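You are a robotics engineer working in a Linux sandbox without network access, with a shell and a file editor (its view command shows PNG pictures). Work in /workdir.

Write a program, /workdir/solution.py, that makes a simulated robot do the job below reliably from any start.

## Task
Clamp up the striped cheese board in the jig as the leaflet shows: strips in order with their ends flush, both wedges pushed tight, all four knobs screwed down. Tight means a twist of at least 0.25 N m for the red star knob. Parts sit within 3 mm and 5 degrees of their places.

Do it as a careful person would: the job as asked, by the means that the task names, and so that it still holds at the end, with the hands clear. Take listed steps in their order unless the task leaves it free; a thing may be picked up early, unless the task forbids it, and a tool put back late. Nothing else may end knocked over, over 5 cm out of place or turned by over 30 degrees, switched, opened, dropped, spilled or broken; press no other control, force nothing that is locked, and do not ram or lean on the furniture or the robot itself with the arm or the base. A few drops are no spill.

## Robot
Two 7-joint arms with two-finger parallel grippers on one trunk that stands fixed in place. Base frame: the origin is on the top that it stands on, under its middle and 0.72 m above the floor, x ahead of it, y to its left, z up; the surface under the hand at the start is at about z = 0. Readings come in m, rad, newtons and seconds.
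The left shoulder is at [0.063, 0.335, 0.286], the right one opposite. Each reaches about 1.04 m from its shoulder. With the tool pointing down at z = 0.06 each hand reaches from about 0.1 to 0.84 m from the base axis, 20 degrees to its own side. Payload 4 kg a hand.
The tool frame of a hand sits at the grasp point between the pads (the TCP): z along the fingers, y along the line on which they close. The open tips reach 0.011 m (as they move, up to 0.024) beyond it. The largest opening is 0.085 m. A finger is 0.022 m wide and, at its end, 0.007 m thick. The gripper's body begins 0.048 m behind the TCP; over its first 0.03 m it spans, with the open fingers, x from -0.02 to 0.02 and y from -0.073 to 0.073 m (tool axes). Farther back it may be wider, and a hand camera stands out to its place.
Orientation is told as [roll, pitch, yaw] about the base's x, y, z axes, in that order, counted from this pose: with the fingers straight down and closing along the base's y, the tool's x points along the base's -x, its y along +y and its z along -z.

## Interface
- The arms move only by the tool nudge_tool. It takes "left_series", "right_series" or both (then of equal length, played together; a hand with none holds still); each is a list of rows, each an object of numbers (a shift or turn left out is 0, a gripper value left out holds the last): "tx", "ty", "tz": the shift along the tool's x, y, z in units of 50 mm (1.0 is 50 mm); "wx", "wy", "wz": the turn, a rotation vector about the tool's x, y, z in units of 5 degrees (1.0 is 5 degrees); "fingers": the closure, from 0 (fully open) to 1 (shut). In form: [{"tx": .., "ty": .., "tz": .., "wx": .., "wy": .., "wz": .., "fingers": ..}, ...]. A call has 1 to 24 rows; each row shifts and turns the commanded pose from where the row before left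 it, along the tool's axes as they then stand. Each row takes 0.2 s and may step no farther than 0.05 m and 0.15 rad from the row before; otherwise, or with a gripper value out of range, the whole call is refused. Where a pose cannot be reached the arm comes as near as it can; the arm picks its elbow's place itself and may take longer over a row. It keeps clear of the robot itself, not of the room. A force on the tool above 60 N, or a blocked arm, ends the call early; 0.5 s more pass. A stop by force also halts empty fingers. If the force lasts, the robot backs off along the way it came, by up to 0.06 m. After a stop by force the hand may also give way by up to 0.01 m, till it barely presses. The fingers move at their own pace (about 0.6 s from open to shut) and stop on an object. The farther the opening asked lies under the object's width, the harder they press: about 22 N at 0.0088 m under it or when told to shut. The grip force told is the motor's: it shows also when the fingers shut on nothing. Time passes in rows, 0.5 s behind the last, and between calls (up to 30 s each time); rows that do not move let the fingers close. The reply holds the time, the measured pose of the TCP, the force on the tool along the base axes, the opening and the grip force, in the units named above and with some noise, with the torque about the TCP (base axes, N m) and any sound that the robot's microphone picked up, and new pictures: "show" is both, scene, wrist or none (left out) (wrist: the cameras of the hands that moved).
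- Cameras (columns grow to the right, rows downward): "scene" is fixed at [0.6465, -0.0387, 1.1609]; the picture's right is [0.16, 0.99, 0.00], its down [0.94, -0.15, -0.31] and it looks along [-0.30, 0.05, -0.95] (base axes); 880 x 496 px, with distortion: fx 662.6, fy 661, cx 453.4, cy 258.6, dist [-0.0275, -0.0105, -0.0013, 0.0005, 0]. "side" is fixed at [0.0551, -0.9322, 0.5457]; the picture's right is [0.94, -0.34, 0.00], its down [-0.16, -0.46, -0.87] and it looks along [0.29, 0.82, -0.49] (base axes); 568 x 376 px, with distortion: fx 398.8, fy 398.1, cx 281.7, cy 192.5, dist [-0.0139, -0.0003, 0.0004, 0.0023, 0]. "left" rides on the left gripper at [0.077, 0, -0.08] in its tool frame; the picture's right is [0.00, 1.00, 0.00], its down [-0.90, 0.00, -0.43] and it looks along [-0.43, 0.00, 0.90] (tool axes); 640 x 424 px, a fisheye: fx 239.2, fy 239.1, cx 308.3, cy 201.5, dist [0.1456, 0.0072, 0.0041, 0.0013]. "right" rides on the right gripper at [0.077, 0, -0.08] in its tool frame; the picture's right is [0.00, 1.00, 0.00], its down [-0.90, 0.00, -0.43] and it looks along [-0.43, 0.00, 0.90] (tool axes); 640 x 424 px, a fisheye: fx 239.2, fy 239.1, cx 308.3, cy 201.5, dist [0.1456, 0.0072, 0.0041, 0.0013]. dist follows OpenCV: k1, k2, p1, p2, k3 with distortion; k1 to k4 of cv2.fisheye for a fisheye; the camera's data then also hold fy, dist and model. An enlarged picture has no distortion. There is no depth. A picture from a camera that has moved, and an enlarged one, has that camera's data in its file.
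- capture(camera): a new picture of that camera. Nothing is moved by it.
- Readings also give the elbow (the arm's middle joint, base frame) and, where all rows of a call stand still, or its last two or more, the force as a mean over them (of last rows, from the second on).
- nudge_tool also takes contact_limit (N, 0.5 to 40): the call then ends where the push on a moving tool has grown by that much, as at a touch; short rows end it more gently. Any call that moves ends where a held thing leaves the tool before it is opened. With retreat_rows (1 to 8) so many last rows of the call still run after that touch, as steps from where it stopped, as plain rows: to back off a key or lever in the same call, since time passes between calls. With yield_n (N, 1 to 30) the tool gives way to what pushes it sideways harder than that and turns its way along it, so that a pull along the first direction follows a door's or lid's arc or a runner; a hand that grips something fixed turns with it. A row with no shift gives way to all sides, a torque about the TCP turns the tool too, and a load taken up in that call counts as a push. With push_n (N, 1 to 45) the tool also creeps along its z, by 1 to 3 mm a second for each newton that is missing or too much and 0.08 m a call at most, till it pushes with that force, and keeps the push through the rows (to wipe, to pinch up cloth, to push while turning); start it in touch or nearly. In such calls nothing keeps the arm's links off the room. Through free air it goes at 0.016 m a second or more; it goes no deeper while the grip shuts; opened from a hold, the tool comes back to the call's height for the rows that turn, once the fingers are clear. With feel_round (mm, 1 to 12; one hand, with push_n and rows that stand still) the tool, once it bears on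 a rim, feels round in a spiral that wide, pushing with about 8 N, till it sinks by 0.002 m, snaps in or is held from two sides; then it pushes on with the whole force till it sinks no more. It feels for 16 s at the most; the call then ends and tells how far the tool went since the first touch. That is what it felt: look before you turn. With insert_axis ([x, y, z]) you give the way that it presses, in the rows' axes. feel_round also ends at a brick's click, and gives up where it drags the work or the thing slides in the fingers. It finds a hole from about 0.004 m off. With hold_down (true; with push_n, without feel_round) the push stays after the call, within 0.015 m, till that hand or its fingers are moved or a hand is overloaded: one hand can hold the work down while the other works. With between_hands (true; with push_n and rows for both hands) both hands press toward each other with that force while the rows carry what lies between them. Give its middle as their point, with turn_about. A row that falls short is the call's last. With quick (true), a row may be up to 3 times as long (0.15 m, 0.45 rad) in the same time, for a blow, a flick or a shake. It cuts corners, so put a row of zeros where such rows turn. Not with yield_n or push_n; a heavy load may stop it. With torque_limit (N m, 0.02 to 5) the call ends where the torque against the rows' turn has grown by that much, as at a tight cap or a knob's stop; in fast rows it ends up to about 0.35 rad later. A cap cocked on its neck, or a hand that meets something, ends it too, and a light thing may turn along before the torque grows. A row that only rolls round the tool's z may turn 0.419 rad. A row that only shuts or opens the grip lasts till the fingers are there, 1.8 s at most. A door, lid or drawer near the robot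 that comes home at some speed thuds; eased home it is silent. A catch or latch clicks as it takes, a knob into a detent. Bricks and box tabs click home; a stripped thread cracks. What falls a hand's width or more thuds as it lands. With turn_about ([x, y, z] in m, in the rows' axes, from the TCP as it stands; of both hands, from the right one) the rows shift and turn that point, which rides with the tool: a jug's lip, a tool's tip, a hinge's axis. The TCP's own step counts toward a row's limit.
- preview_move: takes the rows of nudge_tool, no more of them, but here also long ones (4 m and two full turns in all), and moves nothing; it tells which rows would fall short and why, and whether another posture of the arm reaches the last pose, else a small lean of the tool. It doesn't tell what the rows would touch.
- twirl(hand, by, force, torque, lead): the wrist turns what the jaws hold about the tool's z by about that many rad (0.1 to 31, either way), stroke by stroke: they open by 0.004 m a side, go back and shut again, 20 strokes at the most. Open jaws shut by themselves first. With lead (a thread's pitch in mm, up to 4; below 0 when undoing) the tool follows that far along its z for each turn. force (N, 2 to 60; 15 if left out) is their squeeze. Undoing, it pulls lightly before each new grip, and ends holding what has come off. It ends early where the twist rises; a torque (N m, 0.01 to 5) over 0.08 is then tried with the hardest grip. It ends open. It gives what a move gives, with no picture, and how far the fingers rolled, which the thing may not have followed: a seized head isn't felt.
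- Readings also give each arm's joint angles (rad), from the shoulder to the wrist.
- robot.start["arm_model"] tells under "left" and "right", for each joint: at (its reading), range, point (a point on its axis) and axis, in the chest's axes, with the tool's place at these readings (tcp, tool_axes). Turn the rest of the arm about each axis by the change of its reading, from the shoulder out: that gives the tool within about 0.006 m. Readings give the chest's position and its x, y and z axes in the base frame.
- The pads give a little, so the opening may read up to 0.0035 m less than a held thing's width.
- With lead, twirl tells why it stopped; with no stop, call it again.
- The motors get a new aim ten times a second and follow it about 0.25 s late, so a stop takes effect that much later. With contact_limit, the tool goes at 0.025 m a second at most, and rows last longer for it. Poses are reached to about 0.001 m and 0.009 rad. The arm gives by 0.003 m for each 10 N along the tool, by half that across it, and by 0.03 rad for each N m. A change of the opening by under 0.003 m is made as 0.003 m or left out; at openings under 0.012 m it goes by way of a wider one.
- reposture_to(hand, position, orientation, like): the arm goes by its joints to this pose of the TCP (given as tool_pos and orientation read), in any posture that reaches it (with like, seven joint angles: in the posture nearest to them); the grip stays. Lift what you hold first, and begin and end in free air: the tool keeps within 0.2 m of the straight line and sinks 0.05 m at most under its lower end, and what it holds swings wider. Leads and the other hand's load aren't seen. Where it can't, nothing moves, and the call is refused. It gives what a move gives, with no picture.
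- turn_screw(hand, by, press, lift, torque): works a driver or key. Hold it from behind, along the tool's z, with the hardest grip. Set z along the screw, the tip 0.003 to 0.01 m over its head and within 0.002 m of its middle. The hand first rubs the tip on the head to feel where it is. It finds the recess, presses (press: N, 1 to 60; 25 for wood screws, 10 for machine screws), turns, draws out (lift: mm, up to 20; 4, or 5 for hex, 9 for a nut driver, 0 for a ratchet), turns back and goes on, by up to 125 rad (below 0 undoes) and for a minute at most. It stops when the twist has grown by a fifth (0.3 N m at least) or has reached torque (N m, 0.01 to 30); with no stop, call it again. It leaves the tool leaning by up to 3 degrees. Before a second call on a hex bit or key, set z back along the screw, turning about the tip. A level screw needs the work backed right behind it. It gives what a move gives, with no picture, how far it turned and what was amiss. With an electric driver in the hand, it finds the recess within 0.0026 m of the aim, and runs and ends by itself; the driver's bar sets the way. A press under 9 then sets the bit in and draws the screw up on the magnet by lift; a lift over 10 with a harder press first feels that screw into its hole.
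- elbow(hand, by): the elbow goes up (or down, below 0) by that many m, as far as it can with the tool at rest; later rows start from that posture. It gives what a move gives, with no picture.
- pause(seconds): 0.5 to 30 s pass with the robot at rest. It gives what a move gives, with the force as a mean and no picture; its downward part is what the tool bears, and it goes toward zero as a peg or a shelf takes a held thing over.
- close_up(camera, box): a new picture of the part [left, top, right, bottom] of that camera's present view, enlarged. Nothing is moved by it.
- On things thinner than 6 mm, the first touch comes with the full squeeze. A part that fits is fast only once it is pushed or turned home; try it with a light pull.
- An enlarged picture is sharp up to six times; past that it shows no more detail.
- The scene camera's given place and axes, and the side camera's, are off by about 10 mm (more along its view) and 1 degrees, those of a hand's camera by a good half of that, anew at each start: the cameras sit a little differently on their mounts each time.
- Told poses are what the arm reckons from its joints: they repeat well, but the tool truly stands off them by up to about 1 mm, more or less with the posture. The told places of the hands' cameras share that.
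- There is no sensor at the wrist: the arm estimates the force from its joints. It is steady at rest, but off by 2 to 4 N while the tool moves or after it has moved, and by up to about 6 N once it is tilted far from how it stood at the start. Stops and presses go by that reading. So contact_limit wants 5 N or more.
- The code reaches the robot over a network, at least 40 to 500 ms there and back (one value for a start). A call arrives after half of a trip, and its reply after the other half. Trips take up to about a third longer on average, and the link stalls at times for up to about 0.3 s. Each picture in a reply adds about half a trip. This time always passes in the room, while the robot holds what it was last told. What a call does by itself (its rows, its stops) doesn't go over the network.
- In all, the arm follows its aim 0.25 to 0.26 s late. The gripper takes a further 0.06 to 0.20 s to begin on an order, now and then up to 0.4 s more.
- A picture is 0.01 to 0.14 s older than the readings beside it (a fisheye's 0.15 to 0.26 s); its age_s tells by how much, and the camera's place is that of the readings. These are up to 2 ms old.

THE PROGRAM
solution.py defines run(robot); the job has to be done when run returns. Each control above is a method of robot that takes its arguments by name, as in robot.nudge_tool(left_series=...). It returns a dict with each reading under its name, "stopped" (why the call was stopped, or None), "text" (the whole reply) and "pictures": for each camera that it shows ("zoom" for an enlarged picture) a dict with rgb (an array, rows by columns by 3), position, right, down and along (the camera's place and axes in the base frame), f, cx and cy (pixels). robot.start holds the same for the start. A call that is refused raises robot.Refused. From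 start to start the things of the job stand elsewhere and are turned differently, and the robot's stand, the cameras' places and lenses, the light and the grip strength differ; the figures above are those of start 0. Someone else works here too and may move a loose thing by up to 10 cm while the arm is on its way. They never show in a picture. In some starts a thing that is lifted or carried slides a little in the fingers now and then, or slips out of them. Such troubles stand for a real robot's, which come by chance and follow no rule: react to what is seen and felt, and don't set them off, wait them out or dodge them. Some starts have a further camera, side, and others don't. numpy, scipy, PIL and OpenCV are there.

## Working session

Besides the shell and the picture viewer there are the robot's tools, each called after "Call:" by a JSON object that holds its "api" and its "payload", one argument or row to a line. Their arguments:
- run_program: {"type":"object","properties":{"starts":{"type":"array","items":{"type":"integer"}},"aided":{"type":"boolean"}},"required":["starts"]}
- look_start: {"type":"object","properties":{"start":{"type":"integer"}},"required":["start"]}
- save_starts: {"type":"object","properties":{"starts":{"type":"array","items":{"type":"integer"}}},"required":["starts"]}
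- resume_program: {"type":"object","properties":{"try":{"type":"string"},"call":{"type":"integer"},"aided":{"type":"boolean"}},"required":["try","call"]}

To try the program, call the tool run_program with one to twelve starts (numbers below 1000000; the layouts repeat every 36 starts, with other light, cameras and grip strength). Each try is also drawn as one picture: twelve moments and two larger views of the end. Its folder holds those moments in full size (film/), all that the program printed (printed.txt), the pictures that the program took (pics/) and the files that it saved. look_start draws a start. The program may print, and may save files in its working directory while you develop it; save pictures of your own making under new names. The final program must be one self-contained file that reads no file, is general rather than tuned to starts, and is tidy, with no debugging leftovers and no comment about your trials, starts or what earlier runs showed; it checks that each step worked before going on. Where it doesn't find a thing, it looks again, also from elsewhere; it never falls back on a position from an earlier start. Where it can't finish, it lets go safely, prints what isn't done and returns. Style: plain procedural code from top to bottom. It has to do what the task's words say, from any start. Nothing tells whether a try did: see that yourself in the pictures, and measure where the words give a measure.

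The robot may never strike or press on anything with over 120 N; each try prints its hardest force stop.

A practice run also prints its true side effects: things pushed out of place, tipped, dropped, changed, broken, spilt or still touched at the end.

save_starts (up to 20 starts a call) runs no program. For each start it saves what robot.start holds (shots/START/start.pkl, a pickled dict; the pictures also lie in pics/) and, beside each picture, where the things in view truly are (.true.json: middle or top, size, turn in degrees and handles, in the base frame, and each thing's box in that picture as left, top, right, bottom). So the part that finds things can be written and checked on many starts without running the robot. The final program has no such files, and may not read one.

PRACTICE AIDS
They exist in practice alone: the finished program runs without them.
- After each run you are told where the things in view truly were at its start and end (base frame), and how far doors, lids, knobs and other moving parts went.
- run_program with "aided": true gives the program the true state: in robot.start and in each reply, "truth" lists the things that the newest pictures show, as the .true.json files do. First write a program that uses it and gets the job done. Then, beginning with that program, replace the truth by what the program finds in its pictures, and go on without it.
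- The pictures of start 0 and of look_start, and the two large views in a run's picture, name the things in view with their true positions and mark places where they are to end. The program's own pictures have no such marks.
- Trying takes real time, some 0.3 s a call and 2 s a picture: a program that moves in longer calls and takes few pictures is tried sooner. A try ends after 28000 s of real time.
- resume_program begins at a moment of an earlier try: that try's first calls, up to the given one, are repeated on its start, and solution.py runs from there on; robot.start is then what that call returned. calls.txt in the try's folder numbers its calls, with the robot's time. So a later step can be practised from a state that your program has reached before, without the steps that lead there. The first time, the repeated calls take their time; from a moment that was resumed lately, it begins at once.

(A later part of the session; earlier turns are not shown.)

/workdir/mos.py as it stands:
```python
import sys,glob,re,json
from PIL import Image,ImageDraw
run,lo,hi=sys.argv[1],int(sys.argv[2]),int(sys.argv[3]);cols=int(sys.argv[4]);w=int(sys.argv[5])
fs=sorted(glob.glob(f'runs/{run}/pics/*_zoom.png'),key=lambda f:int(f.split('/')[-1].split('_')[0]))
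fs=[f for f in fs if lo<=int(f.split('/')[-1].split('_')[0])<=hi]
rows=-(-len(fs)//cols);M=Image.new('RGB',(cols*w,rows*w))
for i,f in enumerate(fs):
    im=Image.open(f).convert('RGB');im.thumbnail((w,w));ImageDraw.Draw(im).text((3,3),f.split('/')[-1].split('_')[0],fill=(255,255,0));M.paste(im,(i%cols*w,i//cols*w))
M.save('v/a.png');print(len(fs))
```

```bash
cd /workdir && ls runs/045_start94/pics | grep zoom.png | sed 's/_zoom.png//' | sort -n | tr '\n' ' '; echo; grep close_up runs/045_start94/calls.txt | awk '{printf "%s(%d) ",$1,$2}'
```

```text
008 010 013 015 018 020 022 025 027 029 032 034 037 039 042 049 052 054 056 059 061 063 066 068 071 073 076 083 091 108 112 120 136 140 147 164 168 175 192 195 203 219 224 232 248 253 261 277 284 292 307 313 320 336 339 348 363 367 374 387 395 403 406 414 426 430 437 449 466 474 485 488 493 501 508 513 520 525 529 536 570 573 576 580 584 588 602 609 643 646 649 653 657 661 674 681 715 718 721 725 730 734 747 758 760 762 764 766 768 771 773 775 777 782 784 786 788 797 799 801 804 806 808 810 812 814 816 821 823 825 827 836 838 840 843 845 847 849 851 853 855 860 862 864 866 871 879 881 883 885 887 889 891 893 895 897 902 904 906 908 918 920 922 924 926 928 930 932 934 936 941 943 945 947 956 958 960 962 965 967 969 971 973 975 980 982 984 986 995 997 999 1001 1003 1005 1007 1010 1012 1014 1019 1021 1023 1025 1034 1036 1038 1040 1042 1044 1046 1048 1050 1052 1058 1060 1062 1064 1073 1075 1077 1079 1081 1083 1085 1087 1089 1091 1096 1098 1100 1102 1112 1114 1116 1118 1120 1122 1124 1126 1128 1130 1135 1137 1139 1141 1150 1152 1154 1156 1158 1160 1162 1164 1166 1168 1174 1176 1178 1180 1189 1191 1193 1195 1197 1199 1201 1203 1205 1207 1212 1214 1216 1218 1228 1230 1232 1234 1236 1238 1240 1242 1244 1246 1251 1253 1255 1257 1266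 1268 1270 1272 1274 1276 1278 1280 1282 1284 1289 1291 1293 1295 1305 1307 1309 1311 1313 1315 1317 1319 1321 1323 1328 1330 1332 1334 1343 1345 1347 1349 1351 1353 1355 1357 1359 1361 1366 1368 1370 1372 
6(20) 8(22) 10(25) 12(27) 14(29) 16(31) 18(34) 20(38) 22(40) 24(42) 26(45) 28(48) 30(51) 32(54) 34(57) 39(71) 41(74) 43(76) 45(78) 47(81) 49(84) 51(86) 53(88) 55(91) 57(94) 59(98) 61(101) 66(134) 73(145) 88(166) 91(170) 98(179) 113(200) 116(205) 123(214) 138(235) 141(240) 148(250) 163(271) 166(276) 173(286) 188(308) 193(318) 200(327) 215(349) 219(358) 227(372) 242(393) 248(410) 255(422) 270(443) 275(453) 282(463) 297(484) 300(488) 308(501) 323(522) 326(527) 333(536) 345(554) 353(565) 361(577) 364(582) 371(592) 383(609) 386(614) 393(623) 405(643) 421(676) 428(685) 439(700) 442(703) 447(713) 454(726) 461(736) 466(747) 473(755) 478(763) 481(767) 488(776) 520(860) 523(869) 526(878) 530(886) 534(891) 538(896) 551(921) 558(933) 590(1025) 593(1035) 596(1044) 600(1050) 603(1061) 607(1066) 620(1098) 627(1109) 659(1202) 662(1211) 665(1221) 669(1229) 673(1239) 677(1245) 690(1275) 701(1292) 703(1294) 705(1296) 707(1299) 709(1301) 711(1303) 713(1307) 715(1309) 717(1312) 719(1314) 724(1325) 726(1327) 728(1329) 730(1331) 739(1369) 741(1372) 743(1374) 745(1376) 747(1378) 749(1381) 751(1385) 753(1387) 755(1389) 757(1392) 762(1404) 764(1407) 766(1409) 768(1411) 777(1444) 779(1447) 781(1449) 783(1451) 785(1453) 787(1456) 789(1460) 791(1463) 793(1466) 795(1468) 800(1477) 802(1480) 804(1482) 806(1485) 811(1523) 818(1533) 820(1535) 822(1537) 824(1540) 826(1542) 828(1544) 830(1549) 832(1552) 834(1554) 836(1556) 841(1567) 843(1569) 845(1571) 847(1573) 856(1609) 858(1612) 860(1614) 862(1616) 864(1618) 866(1621) 868(1625) 870(1627) 872(1629) 874(1632) 879(1645) 881(1647) 883(1649) 885(1652) 894(1687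) 896(1689) 898(1692) 900(1694) 902(1696) 904(1698) 906(1702) 908(1705) 910(1707) 912(1709) 917(1719) 919(1722) 921(1724) 923(1726) 932(1766) 934(1769) 936(1771) 938(1773) 940(1775) 942(1777) 944(1781) 946(1784) 948(1786) 950(1789) 955(1799) 957(1801) 959(1803) 961(1806) 970(1845) 972(1847) 974(1849) 976(1852) 978(1854) 980(1856) 982(1860) 984(1862) 986(1864) 988(1867) 993(1881) 995(1884) 997(1887) 999(1890) 1008(1928) 1010(1930) 1012(1932) 1014(1934) 1016(1936) 1018(1938) 1020(1942) 1022(1945) 1024(1947) 1026(1949) 1031(1960) 1033(1963) 1035(1965) 1037(1968) 1046(2004) 1048(2007) 1050(2009) 1052(2011) 1054(2013) 1056(2015) 1058(2019) 1060(2022) 1062(2024) 1064(2026) 1069(2038) 1071(2040) 1073(2042) 1075(2046) 1084(2076) 1086(2078) 1088(2080) 1090(2083) 1092(2085) 1094(2088) 1096(2092) 1098(2094) 1100(2096) 1102(2099) 1107(2113) 1109(2115) 1111(2117) 1113(2120) 1122(2148) 1124(2151) 1126(2153) 1128(2155) 1130(2157) 1132(2159) 1134(2163) 1136(2166) 1138(2168) 1140(2170) 1145(2180) 1147(2182) 1149(2184) 1151(2187) 1160(2217) 1162(2219) 1164(2221) 1166(2223) 1168(2225) 1170(2227) 1172(2231) 1174(2234) 1176(2236) 1178(2238) 1183(2247) 1185(2250) 1187(2252) 1189(2254) 1198(2285) 1200(2287) 1202(2289) 1204(2292) 1206(2294) 1208(2296) 1210(2300) 1212(2303) 1214(2305) 1216(2307) 1221(2320) 1223(2322) 1225(2325) 1227(2327) 1236(2363) 1238(2365) 1240(2367) 1242(2369) 1244(2371) 1246(2374) 1248(2378) 1250(2380) 1252(2382) 1254(2385) 1259(2395) 1261(2398) 1263(2400) 1265(2402) 1274(2433) 1276(2435) 1278(2437) 1280(2439) 1282(2441) 1284(2443) 1286(2447) 1288(2449) 1290(2452) 1292(2454) 1297(2465) 1299(2467) 1301(2469) 1303(2471) 
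```

```bash
cd /workdir && python mos.py 045_start89 464 503 3 520 && cp v/a.png v/b.png && python mos.py 045_start94 730 788 5 330
```

```text
5
17
```

View /workdir/v/b.png

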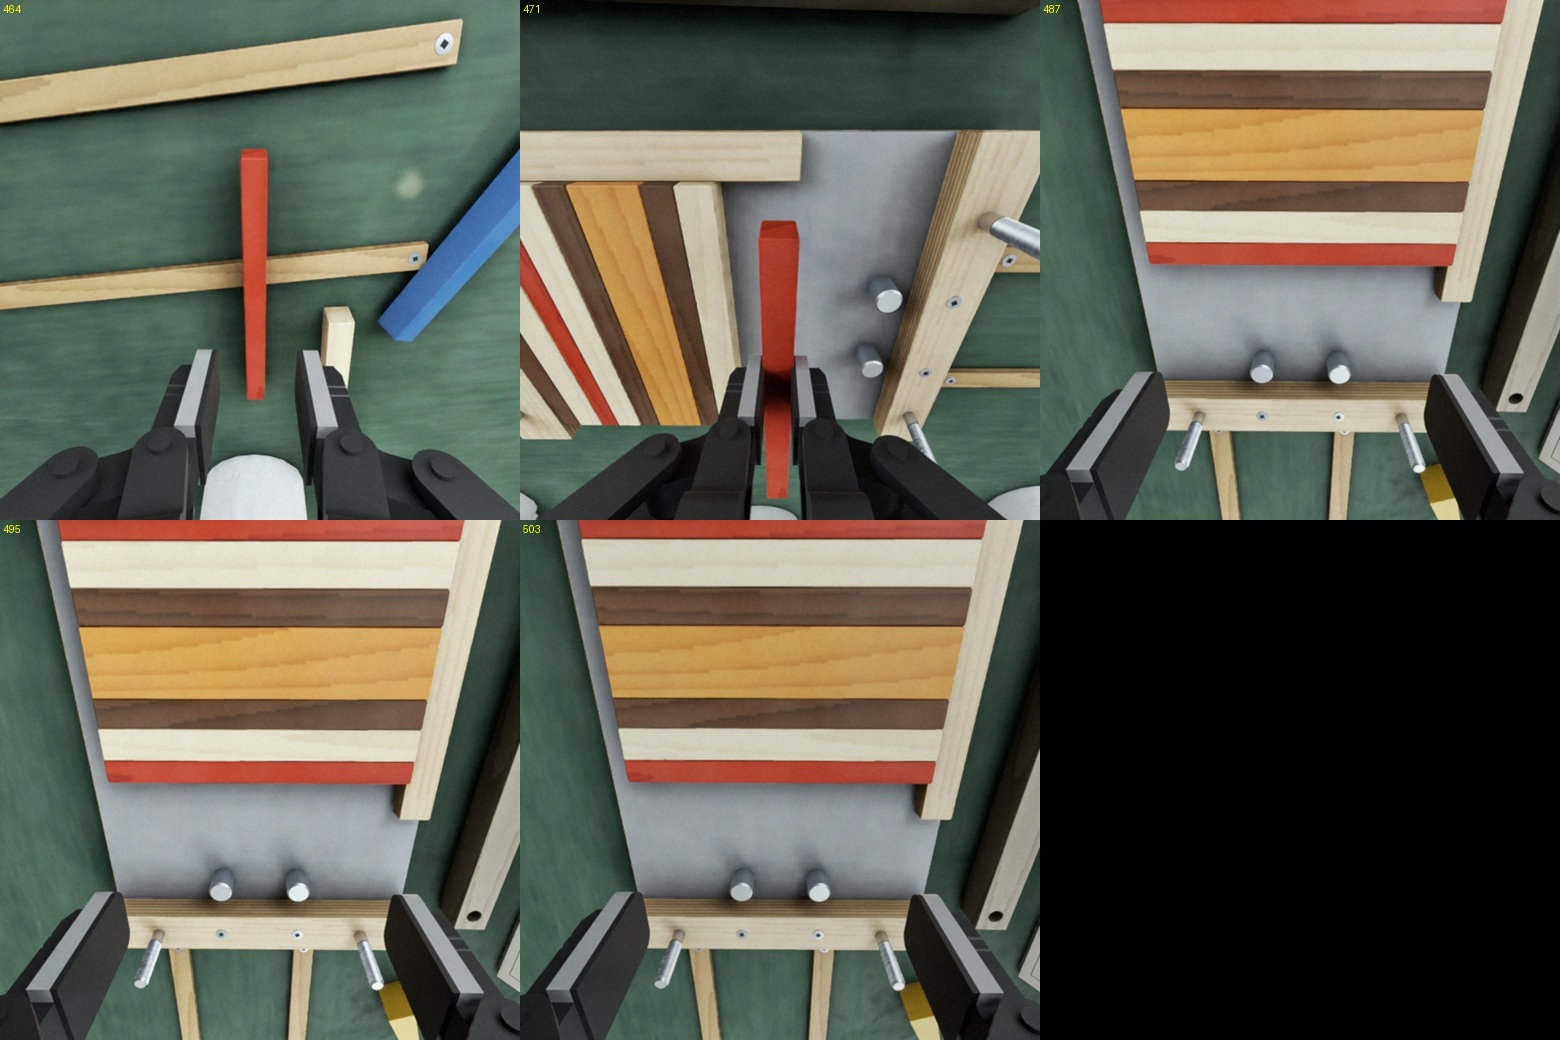

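View /workdir/v/a.png

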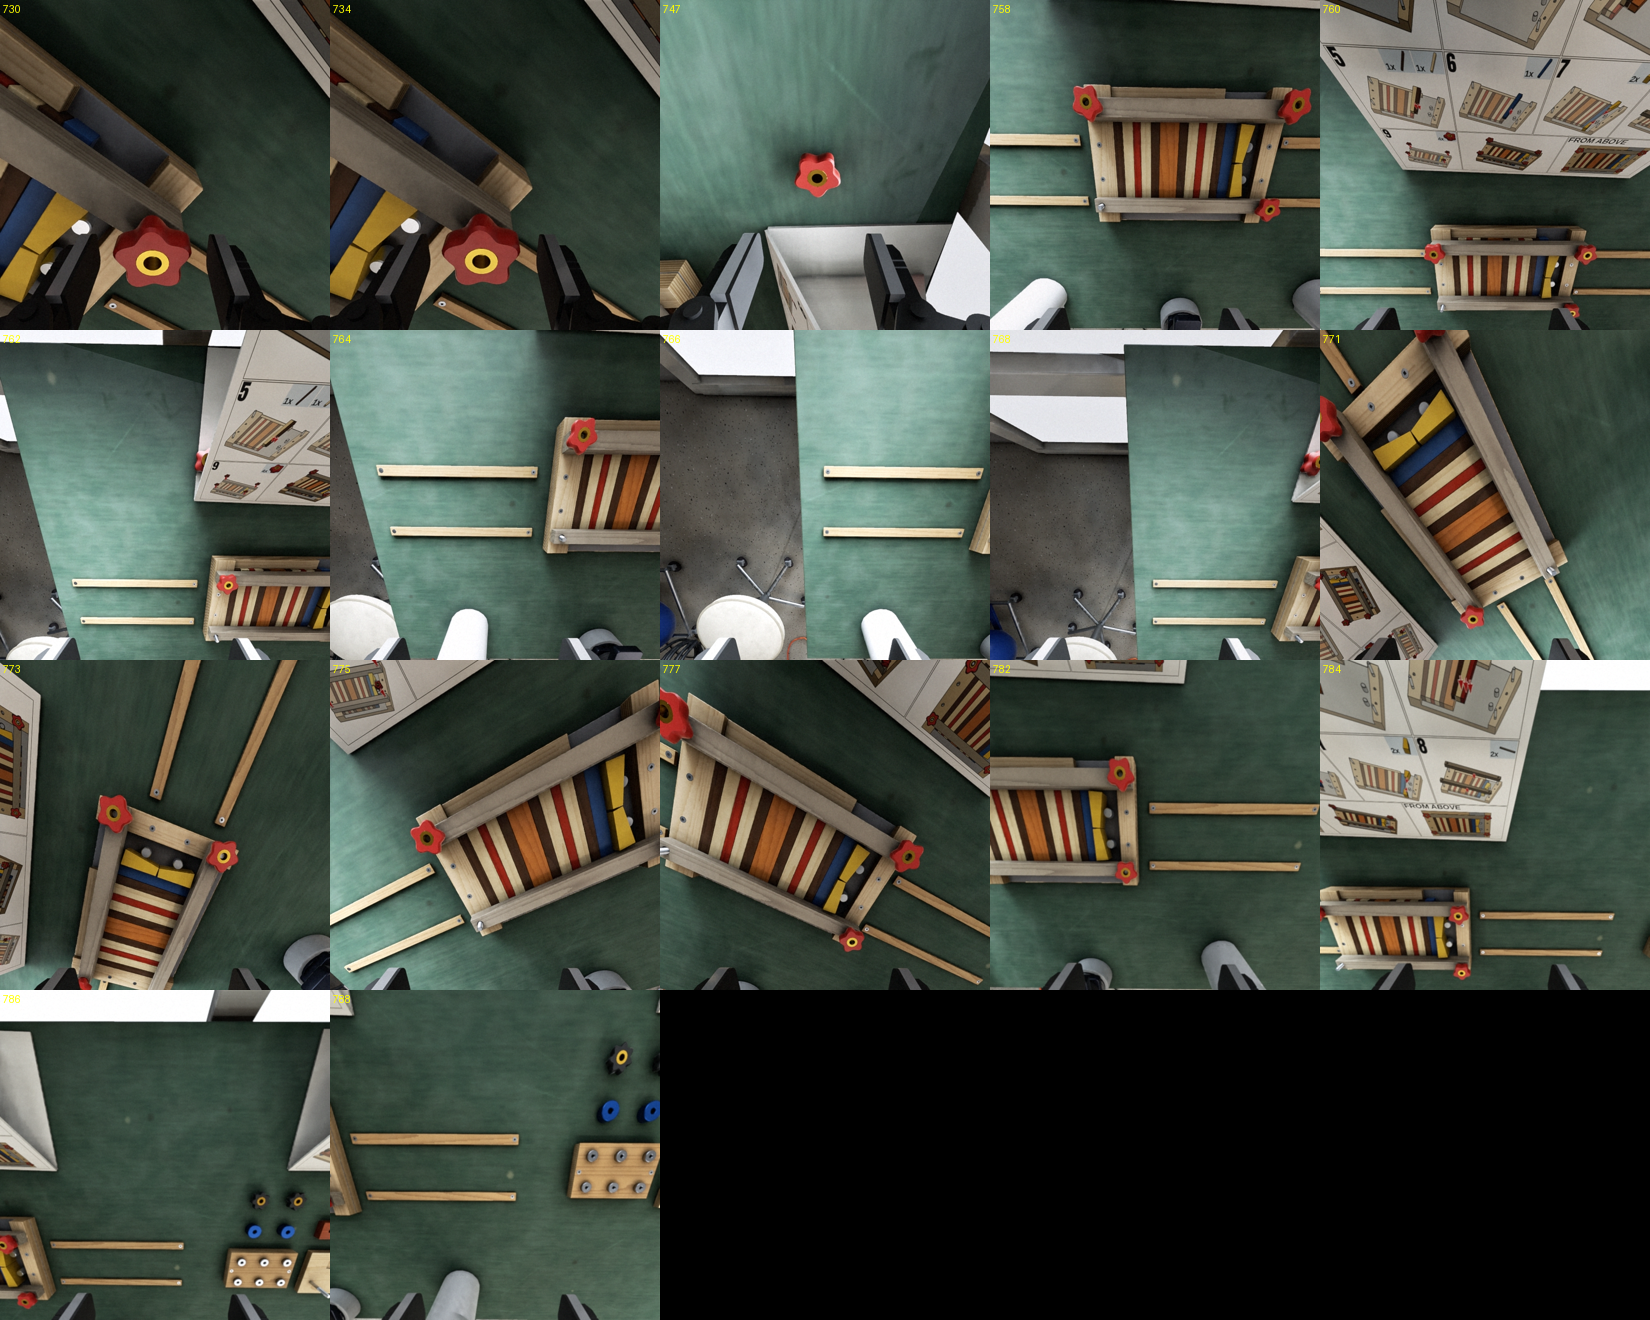

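```bash
cd /workdir && for n in 259 286 312 341 349 358 433 459 487 495 503 552 560 568; do echo $n $(cat runs/045_start89/pics/${n}_zoom.json | cut -c1-90); done; sed -n 425,460p runs/045_start89/calls.txt | tr '\n' ';'; echo; sed -n 684,702p runs/045_start94/calls.txt | tr '\n' ';'; echo; for n in 747 762 768; do cat runs/045_start94/pics/${n}_zoom.json; echo; done; grep -h "pushed" runs/043_*/log.txt | awk '$4>18 && $6>21 && $6<23 {print int(($4-$6)*2+100)/2-50}' | sort -n | uniq -c; cat src/a_motion.py
```

```text
259 {"position": [0.3455, 0.1503, 0.2122], "right": [1.0, 0.0013, -0.0012], "down": [0.0016, -
286 {"position": [0.3447, -0.0183, 0.2119], "right": [-1.0, -0.003, -0.0015], "down": [-0.0034
312 {"position": [0.3459, -0.0324, 0.2121], "right": [-1.0, -0.0052, -0.0021], "down": [-0.005
341 {"position": [0.3485, 0.0924, 0.2118], "right": [1.0, 0.0045, -0.0004], "down": [0.0043, -
349 {"position": [0.3509, 0.0928, 0.2117], "right": [1.0, 0.0044, -0.0011], "down": [0.0045, -
358 {"position": [0.3501, 0.0939, 0.2117], "right": [1.0, 0.0048, -0.0008], "down": [0.0046, -
433 {"position": [0.3448, -0.0758, 0.2119], "right": [-1.0, 0.0, -0.0032], "down": [-0.0013, 0
459 {"position": [0.3456, -0.0922, 0.2127], "right": [-1.0, -0.0007, -0.0003], "down": [-0.000
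487 {"position": [0.3485, 0.0499, 0.2117], "right": [1.0, 0.0026, -0.0009], "down": [0.0027, -
495 {"position": [0.3489, 0.0497, 0.2119], "right": [1.0, 0.0019, -0.0008], "down": [0.0022, -
503 {"position": [0.3487, 0.0493, 0.2114], "right": [1.0, 0.0023, -0.0009], "down": [0.0025, -
552 {"position": [0.3484, -0.1049, 0.2116], "right": [-1.0, -0.0015, -0.0017], "down": [-0.002
560 {"position": [0.3479, -0.1053, 0.2119], "right": [-1.0, -0.0025, -0.0016], "down": [-0.002
568 {"position": [0.349, -0.1047, 0.2119], "right": [-1.0, -0.0025, -0.0014], "down": [-0.0029
425 693.2 s nudge_tool;426 694.0 s reposture_to;427 694.0 s close_up;428 694.9 s nudge_tool;429 697.1 s nudge_tool;430 698.0 s nudge_tool;431 699.8 s nudge_tool;432 700.6 s nudge_tool;433 701.5 s nudge_tool;434 702.5 s nudge_tool;435 705.8 s nudge_tool;436 706.6 s reposture_to;437 707.6 s nudge_tool;438 709.5 s nudge_tool;439 712.5 s nudge_tool;440 713.4 s nudge_tool;441 714.8 s nudge_tool;442 714.9 s close_up;443 716.1 s nudge_tool;444 717.0 s reposture_to;445 718.0 s nudge_tool;446 719.9 s nudge_tool;447 721.3 s nudge_tool;448 722.3 s nudge_tool;449 723.7 s nudge_tool;450 723.8 s close_up;451 725.0 s nudge_tool;452 725.8 s reposture_to;453 727.0 s nudge_tool;454 729.0 s nudge_tool;455 730.4 s nudge_tool;456 731.3 s nudge_tool;457 732.7 s nudge_tool;458 732.8 s close_up;459 733.8 s nudge_tool;460 734.7 s reposture_to;
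684 1263.2 s nudge_tool;685 1267.3 s nudge_tool;686 1268.5 s nudge_tool;687 1270.0 s nudge_tool;688 1274.6 s nudge_tool;689 1275.4 s reposture_to;690 1275.6 s close_up;691 1276.9 s nudge_tool;692 1278.8 s nudge_tool;693 1280.5 s nudge_tool;694 1282.2 s nudge_tool;695 1285.0 s nudge_tool;696 1286.5 s reposture_to;697 1287.3 s nudge_tool;698 1288.1 s reposture_to;699 1289.6 s nudge_tool;700 1292.6 s nudge_tool;701 1292.7 s close_up;702 1294.6 s nudge_tool;
{"position": [0.6101, 0.3749, 0.1789], "right": [0.9985, -0.0545, 0.004], "down": [-0.0472, -0.8254, 0.5626], "along": [-0.0274, -0.5619, -0.8268], "f": 421.5, "cx": 320.6, "cy": 372.6, "age_s": 0.16}
{"position": [0.5444, 0.2748, 0.3946], "right": [0.0017, -1.0, -0.0003], "down": [-0.9029, -0.0017, 0.4299], "along": [-0.4299, -0.0004, -0.9029], "f": 358.7, "cx": 320.6, "cy": 508.4, "age_s": 0.183}
{"position": [0.5451, 0.4745, 0.3946], "right": [0.001, -1.0, 0.0007], "down": [-0.9029, -0.0007, 0.4298], "along": [-0.4298, -0.001, -0.9029], "f": 358.7, "cx": 320.6, "cy": 508.4, "age_s": 0.169}
      4 -2.5
      1 -2
     11 -1.5
     14 -1
     20 -0.5
     33 0
     22 0.5
     21 1
      5 1.5
      1 2.5
"""Clamp up the striped cheese board in its jig, as the leaflet shows.

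The hand cameras are calibrated on the jig, the loose parts are found by colour and outline, and every
part is looked at before it is taken, in the hand, and where it has been put.
"""
from itertools import product
from types import SimpleNamespace

import cv2
import numpy as np
from scipy.optimize import least_squares
from scipy.spatial.transform import Rotation

PI = np.pi
DOWN = np.diag([-1.0, 1.0, -1.0])
SHOULDER = {"left": np.array([0.063, 0.335, 0.286]), "right": np.array([0.063, -0.335, 0.286])}
OTHER = {"left": "right", "right": "left"}
SIDE = {"left": 1.0, "right": -1.0}
UPPER_ARM, FOREARM, WRIST, HOVER = 0.4208, 0.3143, 0.3095, 0.08

# How far the arm gives sideways for each newton.
GIVE = 0.00065

# The jig, in its own frame: x along the strips toward the end stop, y toward the fence.
FLOOR, TOP, PACK, FENCE, STOP = 0.018, 0.036, 0.037, 0.1122, 0.0803
PEG_X, PEG_Y = 0.024, -0.1035
STUD_X, STUD_Y, STUD_TOP = 0.066, 0.136, 0.076
TAPER = np.arctan(0.0045 / 0.05)

# From the jig's middle to that of a tight wedge: a millimetre deeper than the leaflet draws it, so that the two all but meet.
WEDGE_IN = 0.026

# A stroke on a knob ends at this twist, which is well over what counts as tight.
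TORQUE = 0.6

# A knob's turn from one lobe to the next, its thread's pitch, and how far it runs down the stud.
LOBE, PITCH, THREAD = 2 * PI / 5, 0.00125, 0.0075

# The low rails that are screwed down beside it: x, y and length.
RAILS = [(x, y, length) for x in (-0.065, 0.035) for y, length in ((0.3135, 0.277), (-0.325, 0.304))]

# The jig's floor, fence, front rail and end stop, and those rails: x, y, their sizes, and the top.
BLOCKS = [(0, -0.005, 0.196, 0.234, FLOOR), (0, 0.1312, 0.196, 0.038, TOP), (0, -0.136, 0.196, 0.028, TOP),
          (0.089, 0.028, 0.018, 0.168, 0.0295)] + [(x, y, 0.016, length, 0.006) for x, y, length in RAILS]

# How far the bench reaches beyond the jig's middle.
BENCH = (0.395, 0.495)

# From the fence outward.
ORDER = ["walnut", "maple", "padauk", "maple", "walnut", "cherry", "walnut", "maple", "padauk", "maple", "walnut", "bar"]

# For each kind of part: colour, length, width, height and how many there are.
KINDS = {
    "caul": ("pale", 0.296, 0.022, 0.024, 2), "maple": ("pale", 0.160, 0.016, 0.019, 4),
    "walnut": ("walnut", 0.160, 0.014, 0.019, 4), "padauk": ("red", 0.160, 0.012, 0.019, 2),
    "cherry": ("cherry", 0.160, 0.030, 0.019, 1), "bar": ("blue", 0.160, 0.018, 0.018, 1),
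    "wedge": ("yellow", 0.050, 0.021, 0.032, 2), "knob": ("red", 0.038, 0.0365, 0.022, 4),
}

# How far a knob is tipped over in each way it can lie (on its hub, on hub and rim, on its edge, on its face),
# and how high its middle then is.
KNOB_LIES = {0.0: 0.011, 0.9: 0.0133, PI / 2: 0.0168, PI: 0.011}

# The tilts that mark a wedge which stands on its thick end or on its thin one, and the slopes at which one may lean on something.
ON_END, ON_TIP, LEANS = -PI / 2, -3 * PI / 2, (-0.6, -0.4, -0.2, 0.2, 0.4, 0.6)

# For each colour: brightness, red over green, green over blue (logarithms, after white balance).
COLOURS = {
    "mat": [(3.0, -0.2, 0.12), (3.6, -0.27, 0.17), (4.5, -0.23, 0.19), (5.3, -0.15, 0.15)],
    "grey": [(5.35, 0.0, 0.0), (5.55, -0.06, -0.1)],
    "pale": [(4.2, 0.09, 0.16), (5.1, 0.09, 0.2), (5.4, 0.05, 0.14), (5.51, 0.04, 0.11), (5.57, 0.0, 0.01)],
    "pine": [(4.4, 0.3, 0.54), (4.75, 0.25, 0.44), (5.0, 0.19, 0.38), (5.2, 0.15, 0.34), (5.5, 0.09, 0.27)],
    "walnut": [(3.9, 0.36, 0.33), (4.7, 0.33, 0.31), (5.25, 0.22, 0.25), (5.5, 0.22, 0.3)],
    "red": [(4.1, 1.1, 0.33), (4.7, 0.85, 0.3), (5.0, 0.68, 0.3), (5.3, 0.4, 0.25)],
    "pink": [(5.1, 0.7, 0.16), (5.3, 0.4, 0.1), (5.47, 0.2, 0.04)],
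    "blush": [(4.6, 0.28, 0.06), (5.3, 0.18, 0.04), (5.5, 0.12, 0.03)],
    "cherry": [(4.5, 0.5, 0.71), (5.1, 0.34, 0.62), (5.3, 0.22, 0.55)],
    "yellow": [(4.0, 0.2, 1.0), (4.65, 0.21, 1.1), (5.1, 0.12, 0.88), (5.3, 0.04, 0.65)],
    "blue": [(4.4, -0.47, -0.42), (5.1, -0.42, -0.27)],
}

# The other colours that a kind takes on in glare or under a tinted light, and how much they count.
TINTS = {"walnut": {"pine": 0.4}, "maple": {"pine": 0.6, "blush": 0.4}, "caul": {"pine": 0.3, "blush": 0.7},
         "padauk": {"pink": 1, "blush": 0.7}, "knob": {"pink": 1, "blush": 1}}
HUE = {name: i for i, name in enumerate(COLOURS)}

# Parts of a hand camera's view: ahead of the fingers, round them, and from the picture's top down to them.
AHEAD, CLOSE, WIDE = (143, 0, 473, 210), (158, 30, 458, 330), (138, 0, 478, 340)

# What the program knows at the moment.
W = SimpleNamespace()


def log(*words): pass  # DEV


# ---------------------------------------------------------------- poses: [x, y, z, yaw, pitch, roll]


def turn(vector):
    return Rotation.from_rotvec(vector).as_matrix()


def wrap(angle, period=2 * PI):
    return (angle + period / 2) % period - period / 2


def frame(pose):
    """Axes of a thing."""
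    (cy, cp, cr), (sy, sp, sr) = np.cos(pose[3:]), np.sin(pose[3:])
    return np.array([[cy * cp, cy * sp * sr - sy * cr, cy * sp * cr + sy * sr],
                     [sy * cp, sy * sp * sr + cy * cr, sy * sp * cr - cy * sr], [-sp, cp * sr, cp * cr]])


def axes(pose):
    """Axes of a tool, which points down at zero pitch and roll."""
    return frame(pose) @ DOWN


def pose_from(position, matrix):
    return np.r_[position, np.arctan2(matrix[1, 0], matrix[0, 0]), -np.arcsin(np.clip(matrix[2, 0], -1, 1)),
                 np.arctan2(matrix[2, 1], matrix[2, 2])]


def placed(pose, points):
    return pose[:3] + np.asarray(points) @ frame(pose).T


def chain(pose, inner):
    """A pose that is given in the frame of another, in the base frame."""
    return pose_from(placed(pose, inner[:3]), frame(pose) @ frame(inner))


def within(pose, outer):
    """A pose in the frame of another."""
    return pose_from((pose[:3] - outer[:3]) @ frame(outer), frame(outer).T @ frame(pose))


def undo(pose):
    return within(np.zeros(6), pose)


def raised(pose, by):
    return pose + [0, 0, by, 0, 0, 0]


def bearing(hand, point):
    return np.arctan2(point[1] - SHOULDER[hand][1], point[0] - SHOULDER[hand][0])


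def wrist(pose):
    return pose[:3] + WRIST * frame(pose)[:, 2]


def wound(pose, middle):
    """The same pose, with the one of its equal yaws that lies nearest to middle."""
    return np.r_[pose[:3], middle + wrap(pose[3] - middle), pose[4:]]


def for_arm(hand, pose):
    """The same pose, with its yaw within the travel of the arm's last joint."""
    return wound(pose, bearing(hand, wrist(pose)) - PI)


def strain(hand, pose):
    """How near the arm is to its limits at a pose: 0 at ease, endless out of reach."""
    reach = wrist(pose) - SHOULDER[hand]
    span, heading = np.linalg.norm(reach), np.arctan2(reach[1], reach[0])
    twist = abs(pose[3] + PI - heading)
    if not 0.25 < span < 0.722 or twist > 3.0:
        return np.inf
    slope = np.arccos((span ** 2 + FOREARM ** 2 - UPPER_ARM ** 2) / (2 * span * FOREARM)) - np.arcsin(reach[2] / span)
    bend = np.arccos(np.clip(frame(pose)[:, 2] @ [-np.cos(heading) * np.cos(slope), -np.sin(heading) * np.cos(slope), np.sin(slope)], -1, 1))
    return 3 * max(0, twist - 2.4) + 40 * max(0, 0.275 - span, span - 0.70) + 10 * max(0, bend - 1.9)


# ---------------------------------------------------------------- moving


def call(name, **arguments):
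    W.read = getattr(W.robot, name)(**arguments)
    note(name, arguments)  # DEV
    return W.read


def measured(hand):
    return wound(np.r_[W.read[hand + "_tool_pos"], W.read[hand + "_orientation"][::-1]], W.aim[hand][3])


def opening_of(hand):
    return W.read[hand + "_gripper_width"]


def between(start, end, step, angle):
    change = end - start
    count = int(max(1, np.ceil(np.linalg.norm(change[:3]) / step), np.ceil(np.abs(change[3:]).sum() / angle)))
    return start + change * np.arange(1, count + 1)[:, None] / count


def move(hand, *poses, opening=None, step=0.048, settle=0, **options):
    """Go through the poses; False where the arm was stopped or fell short."""
    rows, start, last = [], W.aim[hand], W.aim[hand]
    for pose in poses:
        for point in between(last, pose, step, 0.145):
            shift = axes(last).T @ (point[:3] - last[:3]) / 0.05
            twist = Rotation.from_matrix(axes(last).T @ axes(point)).as_rotvec() / np.radians(5)
            rows.append(dict(zip(("tx", "ty", "tz", "wx", "wy", "wz"), np.r_[shift, twist].tolist())))
            last = point
    rows += [{} for _ in range(settle if rows else 1)]
    if opening is not None:
        rows[0]["fingers"] = float(np.clip(1 - opening / 0.085, 0, 1))
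    stopped = None
    for first in range(0, len(rows), 24):
        stopped = stopped or call("nudge_tool", **{hand + "_series": rows[first:first + 24]}, **options)["stopped"]
    W.aim[hand], way = last, (last - start)[:3]
    error = np.abs(measured(hand) - last)
    if stopped and "row's line" in stopped and way.any():
        W.aim[hand] = start + (last - start) * ((measured(hand) - start)[:3] @ way) / (way @ way)
        return False
    if stopped or (poses and not options and (error[:3].max() > 0.01 or error[3:].max() > 0.06)):
        log('move ended', hand, stopped, last, measured(hand), W.read[hand + '_joint angles'])  # DEV
        W.aim[hand] = measured(hand)
        return False
    return True


def reposture(hand, pose, like):
    """Go by the joints to a pose in free air; this also ends any drift between the arm's own aim and the one kept here."""
    try:
        call("reposture_to", hand=hand, position=pose[:3].tolist(), orientation=wrap(pose[:2:-1]).tolist(), like=list(like))
    except W.robot.Refused:
        log('REFUSED', traceback.format_exc()[-200:])  # DEV
        return False
    W.aim[hand] = pose if not W.read["stopped"] else measured(hand)
    return not W.read["stopped"]


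def rest_pose(hand):
    heading = 0.7 * SIDE[hand]
    return np.r_[SHOULDER[hand][:2] + 0.36 * np.array([np.cos(heading), np.sin(heading)]), 0.33, heading - PI, 0, 0]


def straighten(hand):
    """Take up the plain elbow-up posture at the place of rest."""
    reposture(hand, rest_pose(hand), [-0.7, 0.2, 0.0, 1.6, 0.0, 1.35, 0.0])
```

```bash
cd /workdir && cat src/g_space.py src/d_jig.py; python mos.py 045_start94 747 747 1 800; python - <<'EOF'
from PIL import Image
import glob
M=Image.new('RGB',(1500,1000))
M.paste(Image.open('runs/045_start94/pics/747_zoom.png').convert('RGB').resize((500,500)),(0,0))
k=0
for n,box in ((762,None),(768,None),(801,None),(806,None),(843,None)):
    im=Image.open(f'runs/045_start94/pics/{n}_zoom.png').convert('RGB');print(im.size);k+=1
    M.paste(im.resize((500,500)),(k%3*500,k//3*500))
M.save('v/a.png')
EOF
```

```text
# ---------------------------------------------------------------- keeping clear


def top_points(pose, size, spacing=0.004):
    x, y = (np.linspace(-s / 2, s / 2, int(np.ceil(s / spacing)) + 1) for s in size[:2])
    return placed(pose, np.stack([*np.meshgrid(x, y), np.full((len(y), len(x)), size[2] / 2)], -1).reshape(-1, 3))


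def furniture_points():
    """Points on all that stands fixed: the jig, the leaflets, the window and the robot's own columns."""
    jig = [top_points(np.r_[x, y, 0, 0, 0, 0], [a, b, 2 * top]) for x, y, a, b, top in BLOCKS]
    for end in (-1, 1):
        jig.append(np.c_[ring(0.007, 12) + [end * PEG_X, PEG_Y], np.full(12, 0.038)])
        jig += [np.c_[ring(0.004, 6) + [end * STUD_X, side * STUD_Y], np.full(6, z)]
                for side in (-1, 1) for z in (0.046, 0.056, 0.066, STUD_TOP)]
    slope = top_points(np.r_[0.05, 0, 0.1395, 0, -np.radians(70), 0], [0.297, 0.43, 0.006], 0.012)
    tent = np.r_[slope, slope * [-1, 1, 1] + [0.2, 0, 0]]
    stand = np.r_[W.leaflet[:4], 0, 0]
    window = grid([0, -0.8], [0.5, 0.7], 0.03, 0.235).reshape(-1, 3)[:, ::-1]
    columns = [np.c_[ring(radius, 16) + place, np.full(16, z)] for z in np.arange(0.01, 0.36, 0.02)
               for place, radius in (([0.06, 0.33], 0.06 + 0.03 * (z > 0.2)), ([0.06, -0.33], 0.06 + 0.03 * (z > 0.2)), ([0.0, 0.0], 0.065))]
    return np.concatenate([placed(W.jig["left"], np.concatenate(jig)), placed(stand, tent),
                           placed(stand, np.r_[tent + [0, -0.86, 0], window])] + columns)


def part_points(part):
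    if part.kind == "knob":
        return placed(part.pose, np.c_[ring(0.0159, 30, 0.0026), np.full(30, part.size[2] / 2)])
    return top_points(part.pose, part.size)


def obstacles(without=None):
    return np.concatenate([W.furniture, W.foreign] + [part_points(part) for part in W.parts + W.laid if part is not without])


def near(points, pose, radius):
    return points[np.hypot(points[:, 0] - pose[0], points[:, 1] - pose[1]) < radius]


def settled(part):
    """A part's pose with the height and slope that its supports give it, where these agree with what was seen."""
    flat, half = part.pose * [1, 1, 0, 1, 0, 0], part.size / 2
    local = (near(obstacles(part), flat, 0.16) - flat[:3]) @ frame(flat)
    bottom = part.pose[2] - half[2] - local[:, 0] * np.tan(part.pose[4])
    under = local[np.all(np.abs(local[:, :2]) < half[:2] - 0.0015, axis=1) & (local[:, 2] < bottom + 0.007)]
    supports, slopes = np.r_[under[:, ::2], [[-half[0], 0], [half[0], 0]]], np.linspace(-0.4, 0.4, 401)
    heights = (supports[:, 1] + slopes[:, None] * supports[:, 0]).max(1)
    best = np.argmin(heights + 0.002 * np.abs(slopes - part.pose[4]))
    pose = np.r_[part.pose[:2], heights[best] + half[2], part.pose[3], slopes[best], part.pose[5]]
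    return pose if abs(pose[2] - part.pose[2]) < 0.008 and abs(pose[4] - part.pose[4]) < 0.1 else part.pose


def tip_length(opening):
    return np.interp(opening, [0, 0.017, 0.034, 0.051, 0.07, 0.085], [0.024, 0.0244, 0.0235, 0.0207, 0.016, 0.011])


def hand_boxes(opening):
    """The hand as boxes (low and high corner) in its upright frame, where the camera stands out toward -x."""
    tip, half = -tip_length(opening), opening / 2
    finger = np.array([[[-0.011, half, tip], [0.011, half + 0.0073, tip + 0.0065]],
                       [[-0.011, half, tip + 0.0065], [0.011, half + 0.014, tip + 0.04]],
                       [[-0.016, half, tip + 0.04], [0.016, half + 0.034, 0.05]]])
    knuckles = [[[-0.021, -wide, low], [0.021, wide, low + 0.028]]
                for wide, low in ((0.049 + 0.6 * half, 0.046), (0.063 + 0.26 * half, 0.072))]
    body = [[[-0.046, -0.046, 0.062], [0.046, 0.046, 0.36]], [[-0.11, -0.028, 0.053], [0.0, 0.028, 0.12]],
            [[-0.1, -0.05, 0.12], [0.0, 0.05, 0.22]], [[0.0, -0.035, 0.075], [0.062, 0.035, 0.135]]]
    return np.concatenate([finger, finger * [1, -1, 1], knuckles, body])


def clearance(pose, boxes, points):
    """The least gap, up to 0.01 m, between boxes that ride on a pose and the points or the bench."""
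    middles, halves = boxes.mean(1), np.abs(boxes[:, 1] - boxes[:, 0]) / 2
    directions = frame(pose)
    bottoms = pose[2] + middles @ directions[2] - halves @ np.abs(directions[2])
    gap = min(bottoms.min(), 0.01)
    points = points[points[:, 2] > bottoms.min() - gap]
    local = directions.T @ (points - pose[:3]).T
    for middle, half in zip(middles, halves):
        gap = (np.abs(local - middle[:, None]) - half[:, None]).max(0).min(initial=gap)
    return gap


def part_box(part):
    return np.array([[-part.size / 2, part.size / 2]])


def is_free(hand, poses, points, opening, margin):
    """Whether the hand, with what it holds, can pass through these poses while its fingers go to an opening."""
    half, held = max(opening, opening_of(hand)) / 2 + 0.008, W.held[hand]
    boxes = np.r_[hand_boxes(opening), [[[-0.011, -half, -tip_length(min(opening, opening_of(hand)))], [0.011, half, 0.0]]]]
    for pose in poses:
        around = near(points, pose, 0.3)
        if strain(hand, pose) == np.inf or clearance(pose, boxes, around) < margin:
            return False
        if held and clearance(chain(pose, held.grip), part_box(held), around) < margin:
            return False
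    return True


def eased(hand, pose):
    """The pose, shifted toward or away from the shoulder to where the arm works with ease."""
    reach = (wrist(pose) - SHOULDER[hand])[:2]
    return pose + np.r_[reach * (np.clip(np.linalg.norm(reach), 0.33, 0.48) / np.linalg.norm(reach) - 1), 0, 0, 0, 0]


def route(hand, goal, opening=None):
    """Poses that lead up, across and down to a goal in free air, or None."""
    start, points = W.aim[hand], obstacles()
    points = points[points[:, 2] > 0.028]
    first, last = eased(hand, start), eased(hand, goal)
    hubs = [[], [first], [last], [first, last], [first, eased(hand, (first + last) / 2), last]]
    hubs += [[np.r_[0.37, start[1] + a, start[2:]], np.r_[0.37, goal[1] + b, goal[2:]]]
             for a, b in ((0, 0), (-0.03, 0), (0.03, 0), (0, -0.03), (0, 0.03))]
    for margin, height, hub in product((0.006, 0.002), (0.0, 0.135, 0.19, 0.26, 0.34), hubs):
        poses = [np.r_[pose[:2], max(pose[2], height), pose[3:]] for pose in [start] + hub + [goal]]
        steps = np.concatenate([between(a, b, 0.015, 0.08) for a, b in zip(poses, poses[1:])])
        if min(pose[2] for pose in poses) > 0.075 and is_free(hand, steps, points, opening_of(hand) if opening is None else opening, margin):
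            return [pose for pose in poses if np.abs(pose - start).max() > 1e-6 and np.abs(pose - goal).max() > 1e-6] + [goal]
    return None


def travel(hand, goal, opening=None):
    """Take the hand to a goal in free air, with the other arm out of the way."""
    other = OTHER[hand]
    if not W.held[other] and np.abs(W.aim[other] - rest_pose(other)).max() > 0.01:
        rest(other)
    poses = route(hand, goal, opening)
    if poses is None: log('no route', hand, W.aim[hand], goal)  # DEV
    if poses is None or not move(hand, *np.repeat(poses, 2, axis=0), opening=opening):
        return False
    return reposture(hand, goal, W.read[hand + "_joint angles"]) or not W.read["stopped"]


def rest(hand):
    poses = route(hand, rest_pose(hand))
    move(hand, *(poses or [np.r_[W.aim[hand][:2], 0.34, W.aim[hand][3:]]]))
    straighten(hand)


def leaned(pose, point, lean):
    """The pose, tipped about a point so that its top moves along the level vector lean by that angle."""
    tipping = turn([-lean[1], lean[0], 0])
    return wound(pose_from(point + tipping @ (pose[:3] - point), tipping @ frame(pose)), pose[3])


def view_pose(hand, target, distance, yaw):
    """A pose from which the hand's camera sees the target, leaning as far as the arm's reach asks for."""
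    target = np.r_[target[:2], 0.02]
    pose = chain(np.r_[target, yaw, 0, 0], np.r_[0.077 - 0.16 * distance, 0, 0.987 * distance - 0.08, 0, 0, 0])
    inward = -np.array([np.cos(bearing(hand, target)), np.sin(bearing(hand, target))])
    for angle in np.arange(0, 0.9, 0.05):
        tipped = for_arm(hand, leaned(pose, target, angle * inward))
        if np.linalg.norm(wrist(tipped) - SHOULDER[hand]) < 0.7:
            break
    return tipped


# ---------------------------------------------------------------- finding the jig


def jig_edges():
    fence, rail = rectangle(-0.0983, 0.0983, FENCE, 0.1505), rectangle(-0.0983, 0.0983, -0.1505, -0.1222)
    stop, floor = rectangle(STOP, 0.0983, -0.056, FENCE), rectangle(-0.0983, 0.0983, -0.1222, FENCE)
    return np.concatenate([edges(fence, TOP, FLOOR, [0]), edges(fence, TOP, None, [1, 2, 3]),
                           edges(rail, TOP, FLOOR, [2]), edges(rail, TOP, None, [0, 1, 3]),
                           edges(stop, 0.0293, FLOOR, [0, 3]), edges(stop, 0.0293, None, [1]),
                           edges(floor, FLOOR, None, [3])])


def spot_jig(view):
    """The jig's rough place in one view, from its grey floor and pale rim on the green mat."""
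    plane = grid([0.05, view.place[1] - 0.6], [0.7, view.place[1] + 0.6], 0.004, 0.028)
    chroma = np.ascontiguousarray(sample(view.tones, np.clip(project(view, plane), 0, len(view.tones) - 1))[..., 1:])
    tries = []
    for yaw in np.radians(np.arange(-20, 21, 4)):
        x, y, _ = np.moveaxis(grid([-0.124, -0.164], [0.126, 0.166], 0.004, 0) @ turn([0, 0, yaw]), -1, 0)
        body = (np.abs(x) < 0.098) & (np.abs(y) < 0.15)
        rim = body & ((y > FENCE) | (y < -0.122) | ((x > STOP) & (y > -0.056)))
        pattern = np.where(rim[..., None], [0.13, -0.18], np.where(body[..., None], [0, 0], [-0.28, -0.15]))
        likeness = cv2.matchTemplate(chroma, np.float32(pattern), cv2.TM_CCOEFF_NORMED)
        for _ in range(3):
            i, j = np.unravel_index(likeness.argmax(), likeness.shape)
            tries.append((likeness[i, j], np.r_[plane[i, j, :2] + [0.124, 0.164], 0, yaw, 0, 0]))
            likeness[max(i - 8, 0):i + 9, max(j - 8, 0):j + 9] = -1
    tries.sort(key=lambda item: -item[0])
    fits = [fit([view], jig_edges(), pose, [0.007, 0.007, 0.008, 0.03, 0.005, 0.005])[:2] for _, pose in tries[:12]]
    pose, quality = max(fits, key=lambda item: item[1])
    log('spot', pose, quality, sorted(np.round([f[1] for f in fits], 2).tolist()), tries[0][0])  # DEV
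    return np.r_[pose[:2], 0, pose[3], 0, 0] if quality > 0.52 else None


def calibrate(hand, views, jig):
    """Find together where the jig stands for this hand, how its camera sits on the mount, and its white."""
    def misses(values, links):
        pose, mount = np.r_[values[6:8], 0, values[8], 0, 0], values[:6].copy()
        return np.concatenate([np.sqrt(weight) * np.sum((project(view, placed(pose, points), mount) - pixels) * normals, 1)
                               for view, points, normals, pixels, weight in links] + [mount * 60])

    rails = [edges(rectangle(x - 0.008, x + 0.008, y - length / 2, y + length / 2), 0.006, None, [1, 3]) for x, y, length in RAILS]
    pieces = np.concatenate([jig_edges()] + [rail[::2] for rail in rails])
    values = np.r_[W.mount[hand], jig[[0, 1, 3]]]
    rounds = [(jig_edges(), [0.011, 0.011, 0.009, 0.02, 0.008, 0.008]), (pieces, [0.002, 0.002, 0.002, 0.005, 0.005, 0.005])]
    for model, spread in rounds[hand in W.jig:]:
        fits = [fit([view], model, jig, spread) for view in views]
        links = [link for _, quality, found in fits if quality > 0.33 for link in found]
        if len(links) < 3:
            return False
        for tolerance in (3.0, 0.7):
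            values = least_squares(misses, values, args=(links,), loss="cauchy", f_scale=tolerance, x_scale=0.001).x
        W.mount[hand], jig = values[:6], np.r_[values[6:8], 0, values[8], 0, 0]
    floor = placed(jig, grid([-0.06, -0.07], [0.05, 0.08], 0.005, FLOOR))
    greys = np.concatenate([sample(view.rgb, pixels)[sample(view.clear, pixels) > 0.99]
                            for view in views for pixels in [project(view, floor)]])
    greys = np.median(greys / (greys.mean(1, keepdims=True) + 1e-6), 0)
    if np.median(np.abs(misses(values, links))) > 1.0:
        return False
    W.jig[hand], W.white[hand] = jig, greys
    log('cal', hand, jig[[0, 1, 3]] * 1000, values[:6] * 1000, np.round([f[1] for f in fits], 2), np.median(np.abs(misses(values, links))), greys)  # DEV
    return True
1
(640, 640)
(640, 640)
(640, 640)
(640, 640)
(640, 640)
```

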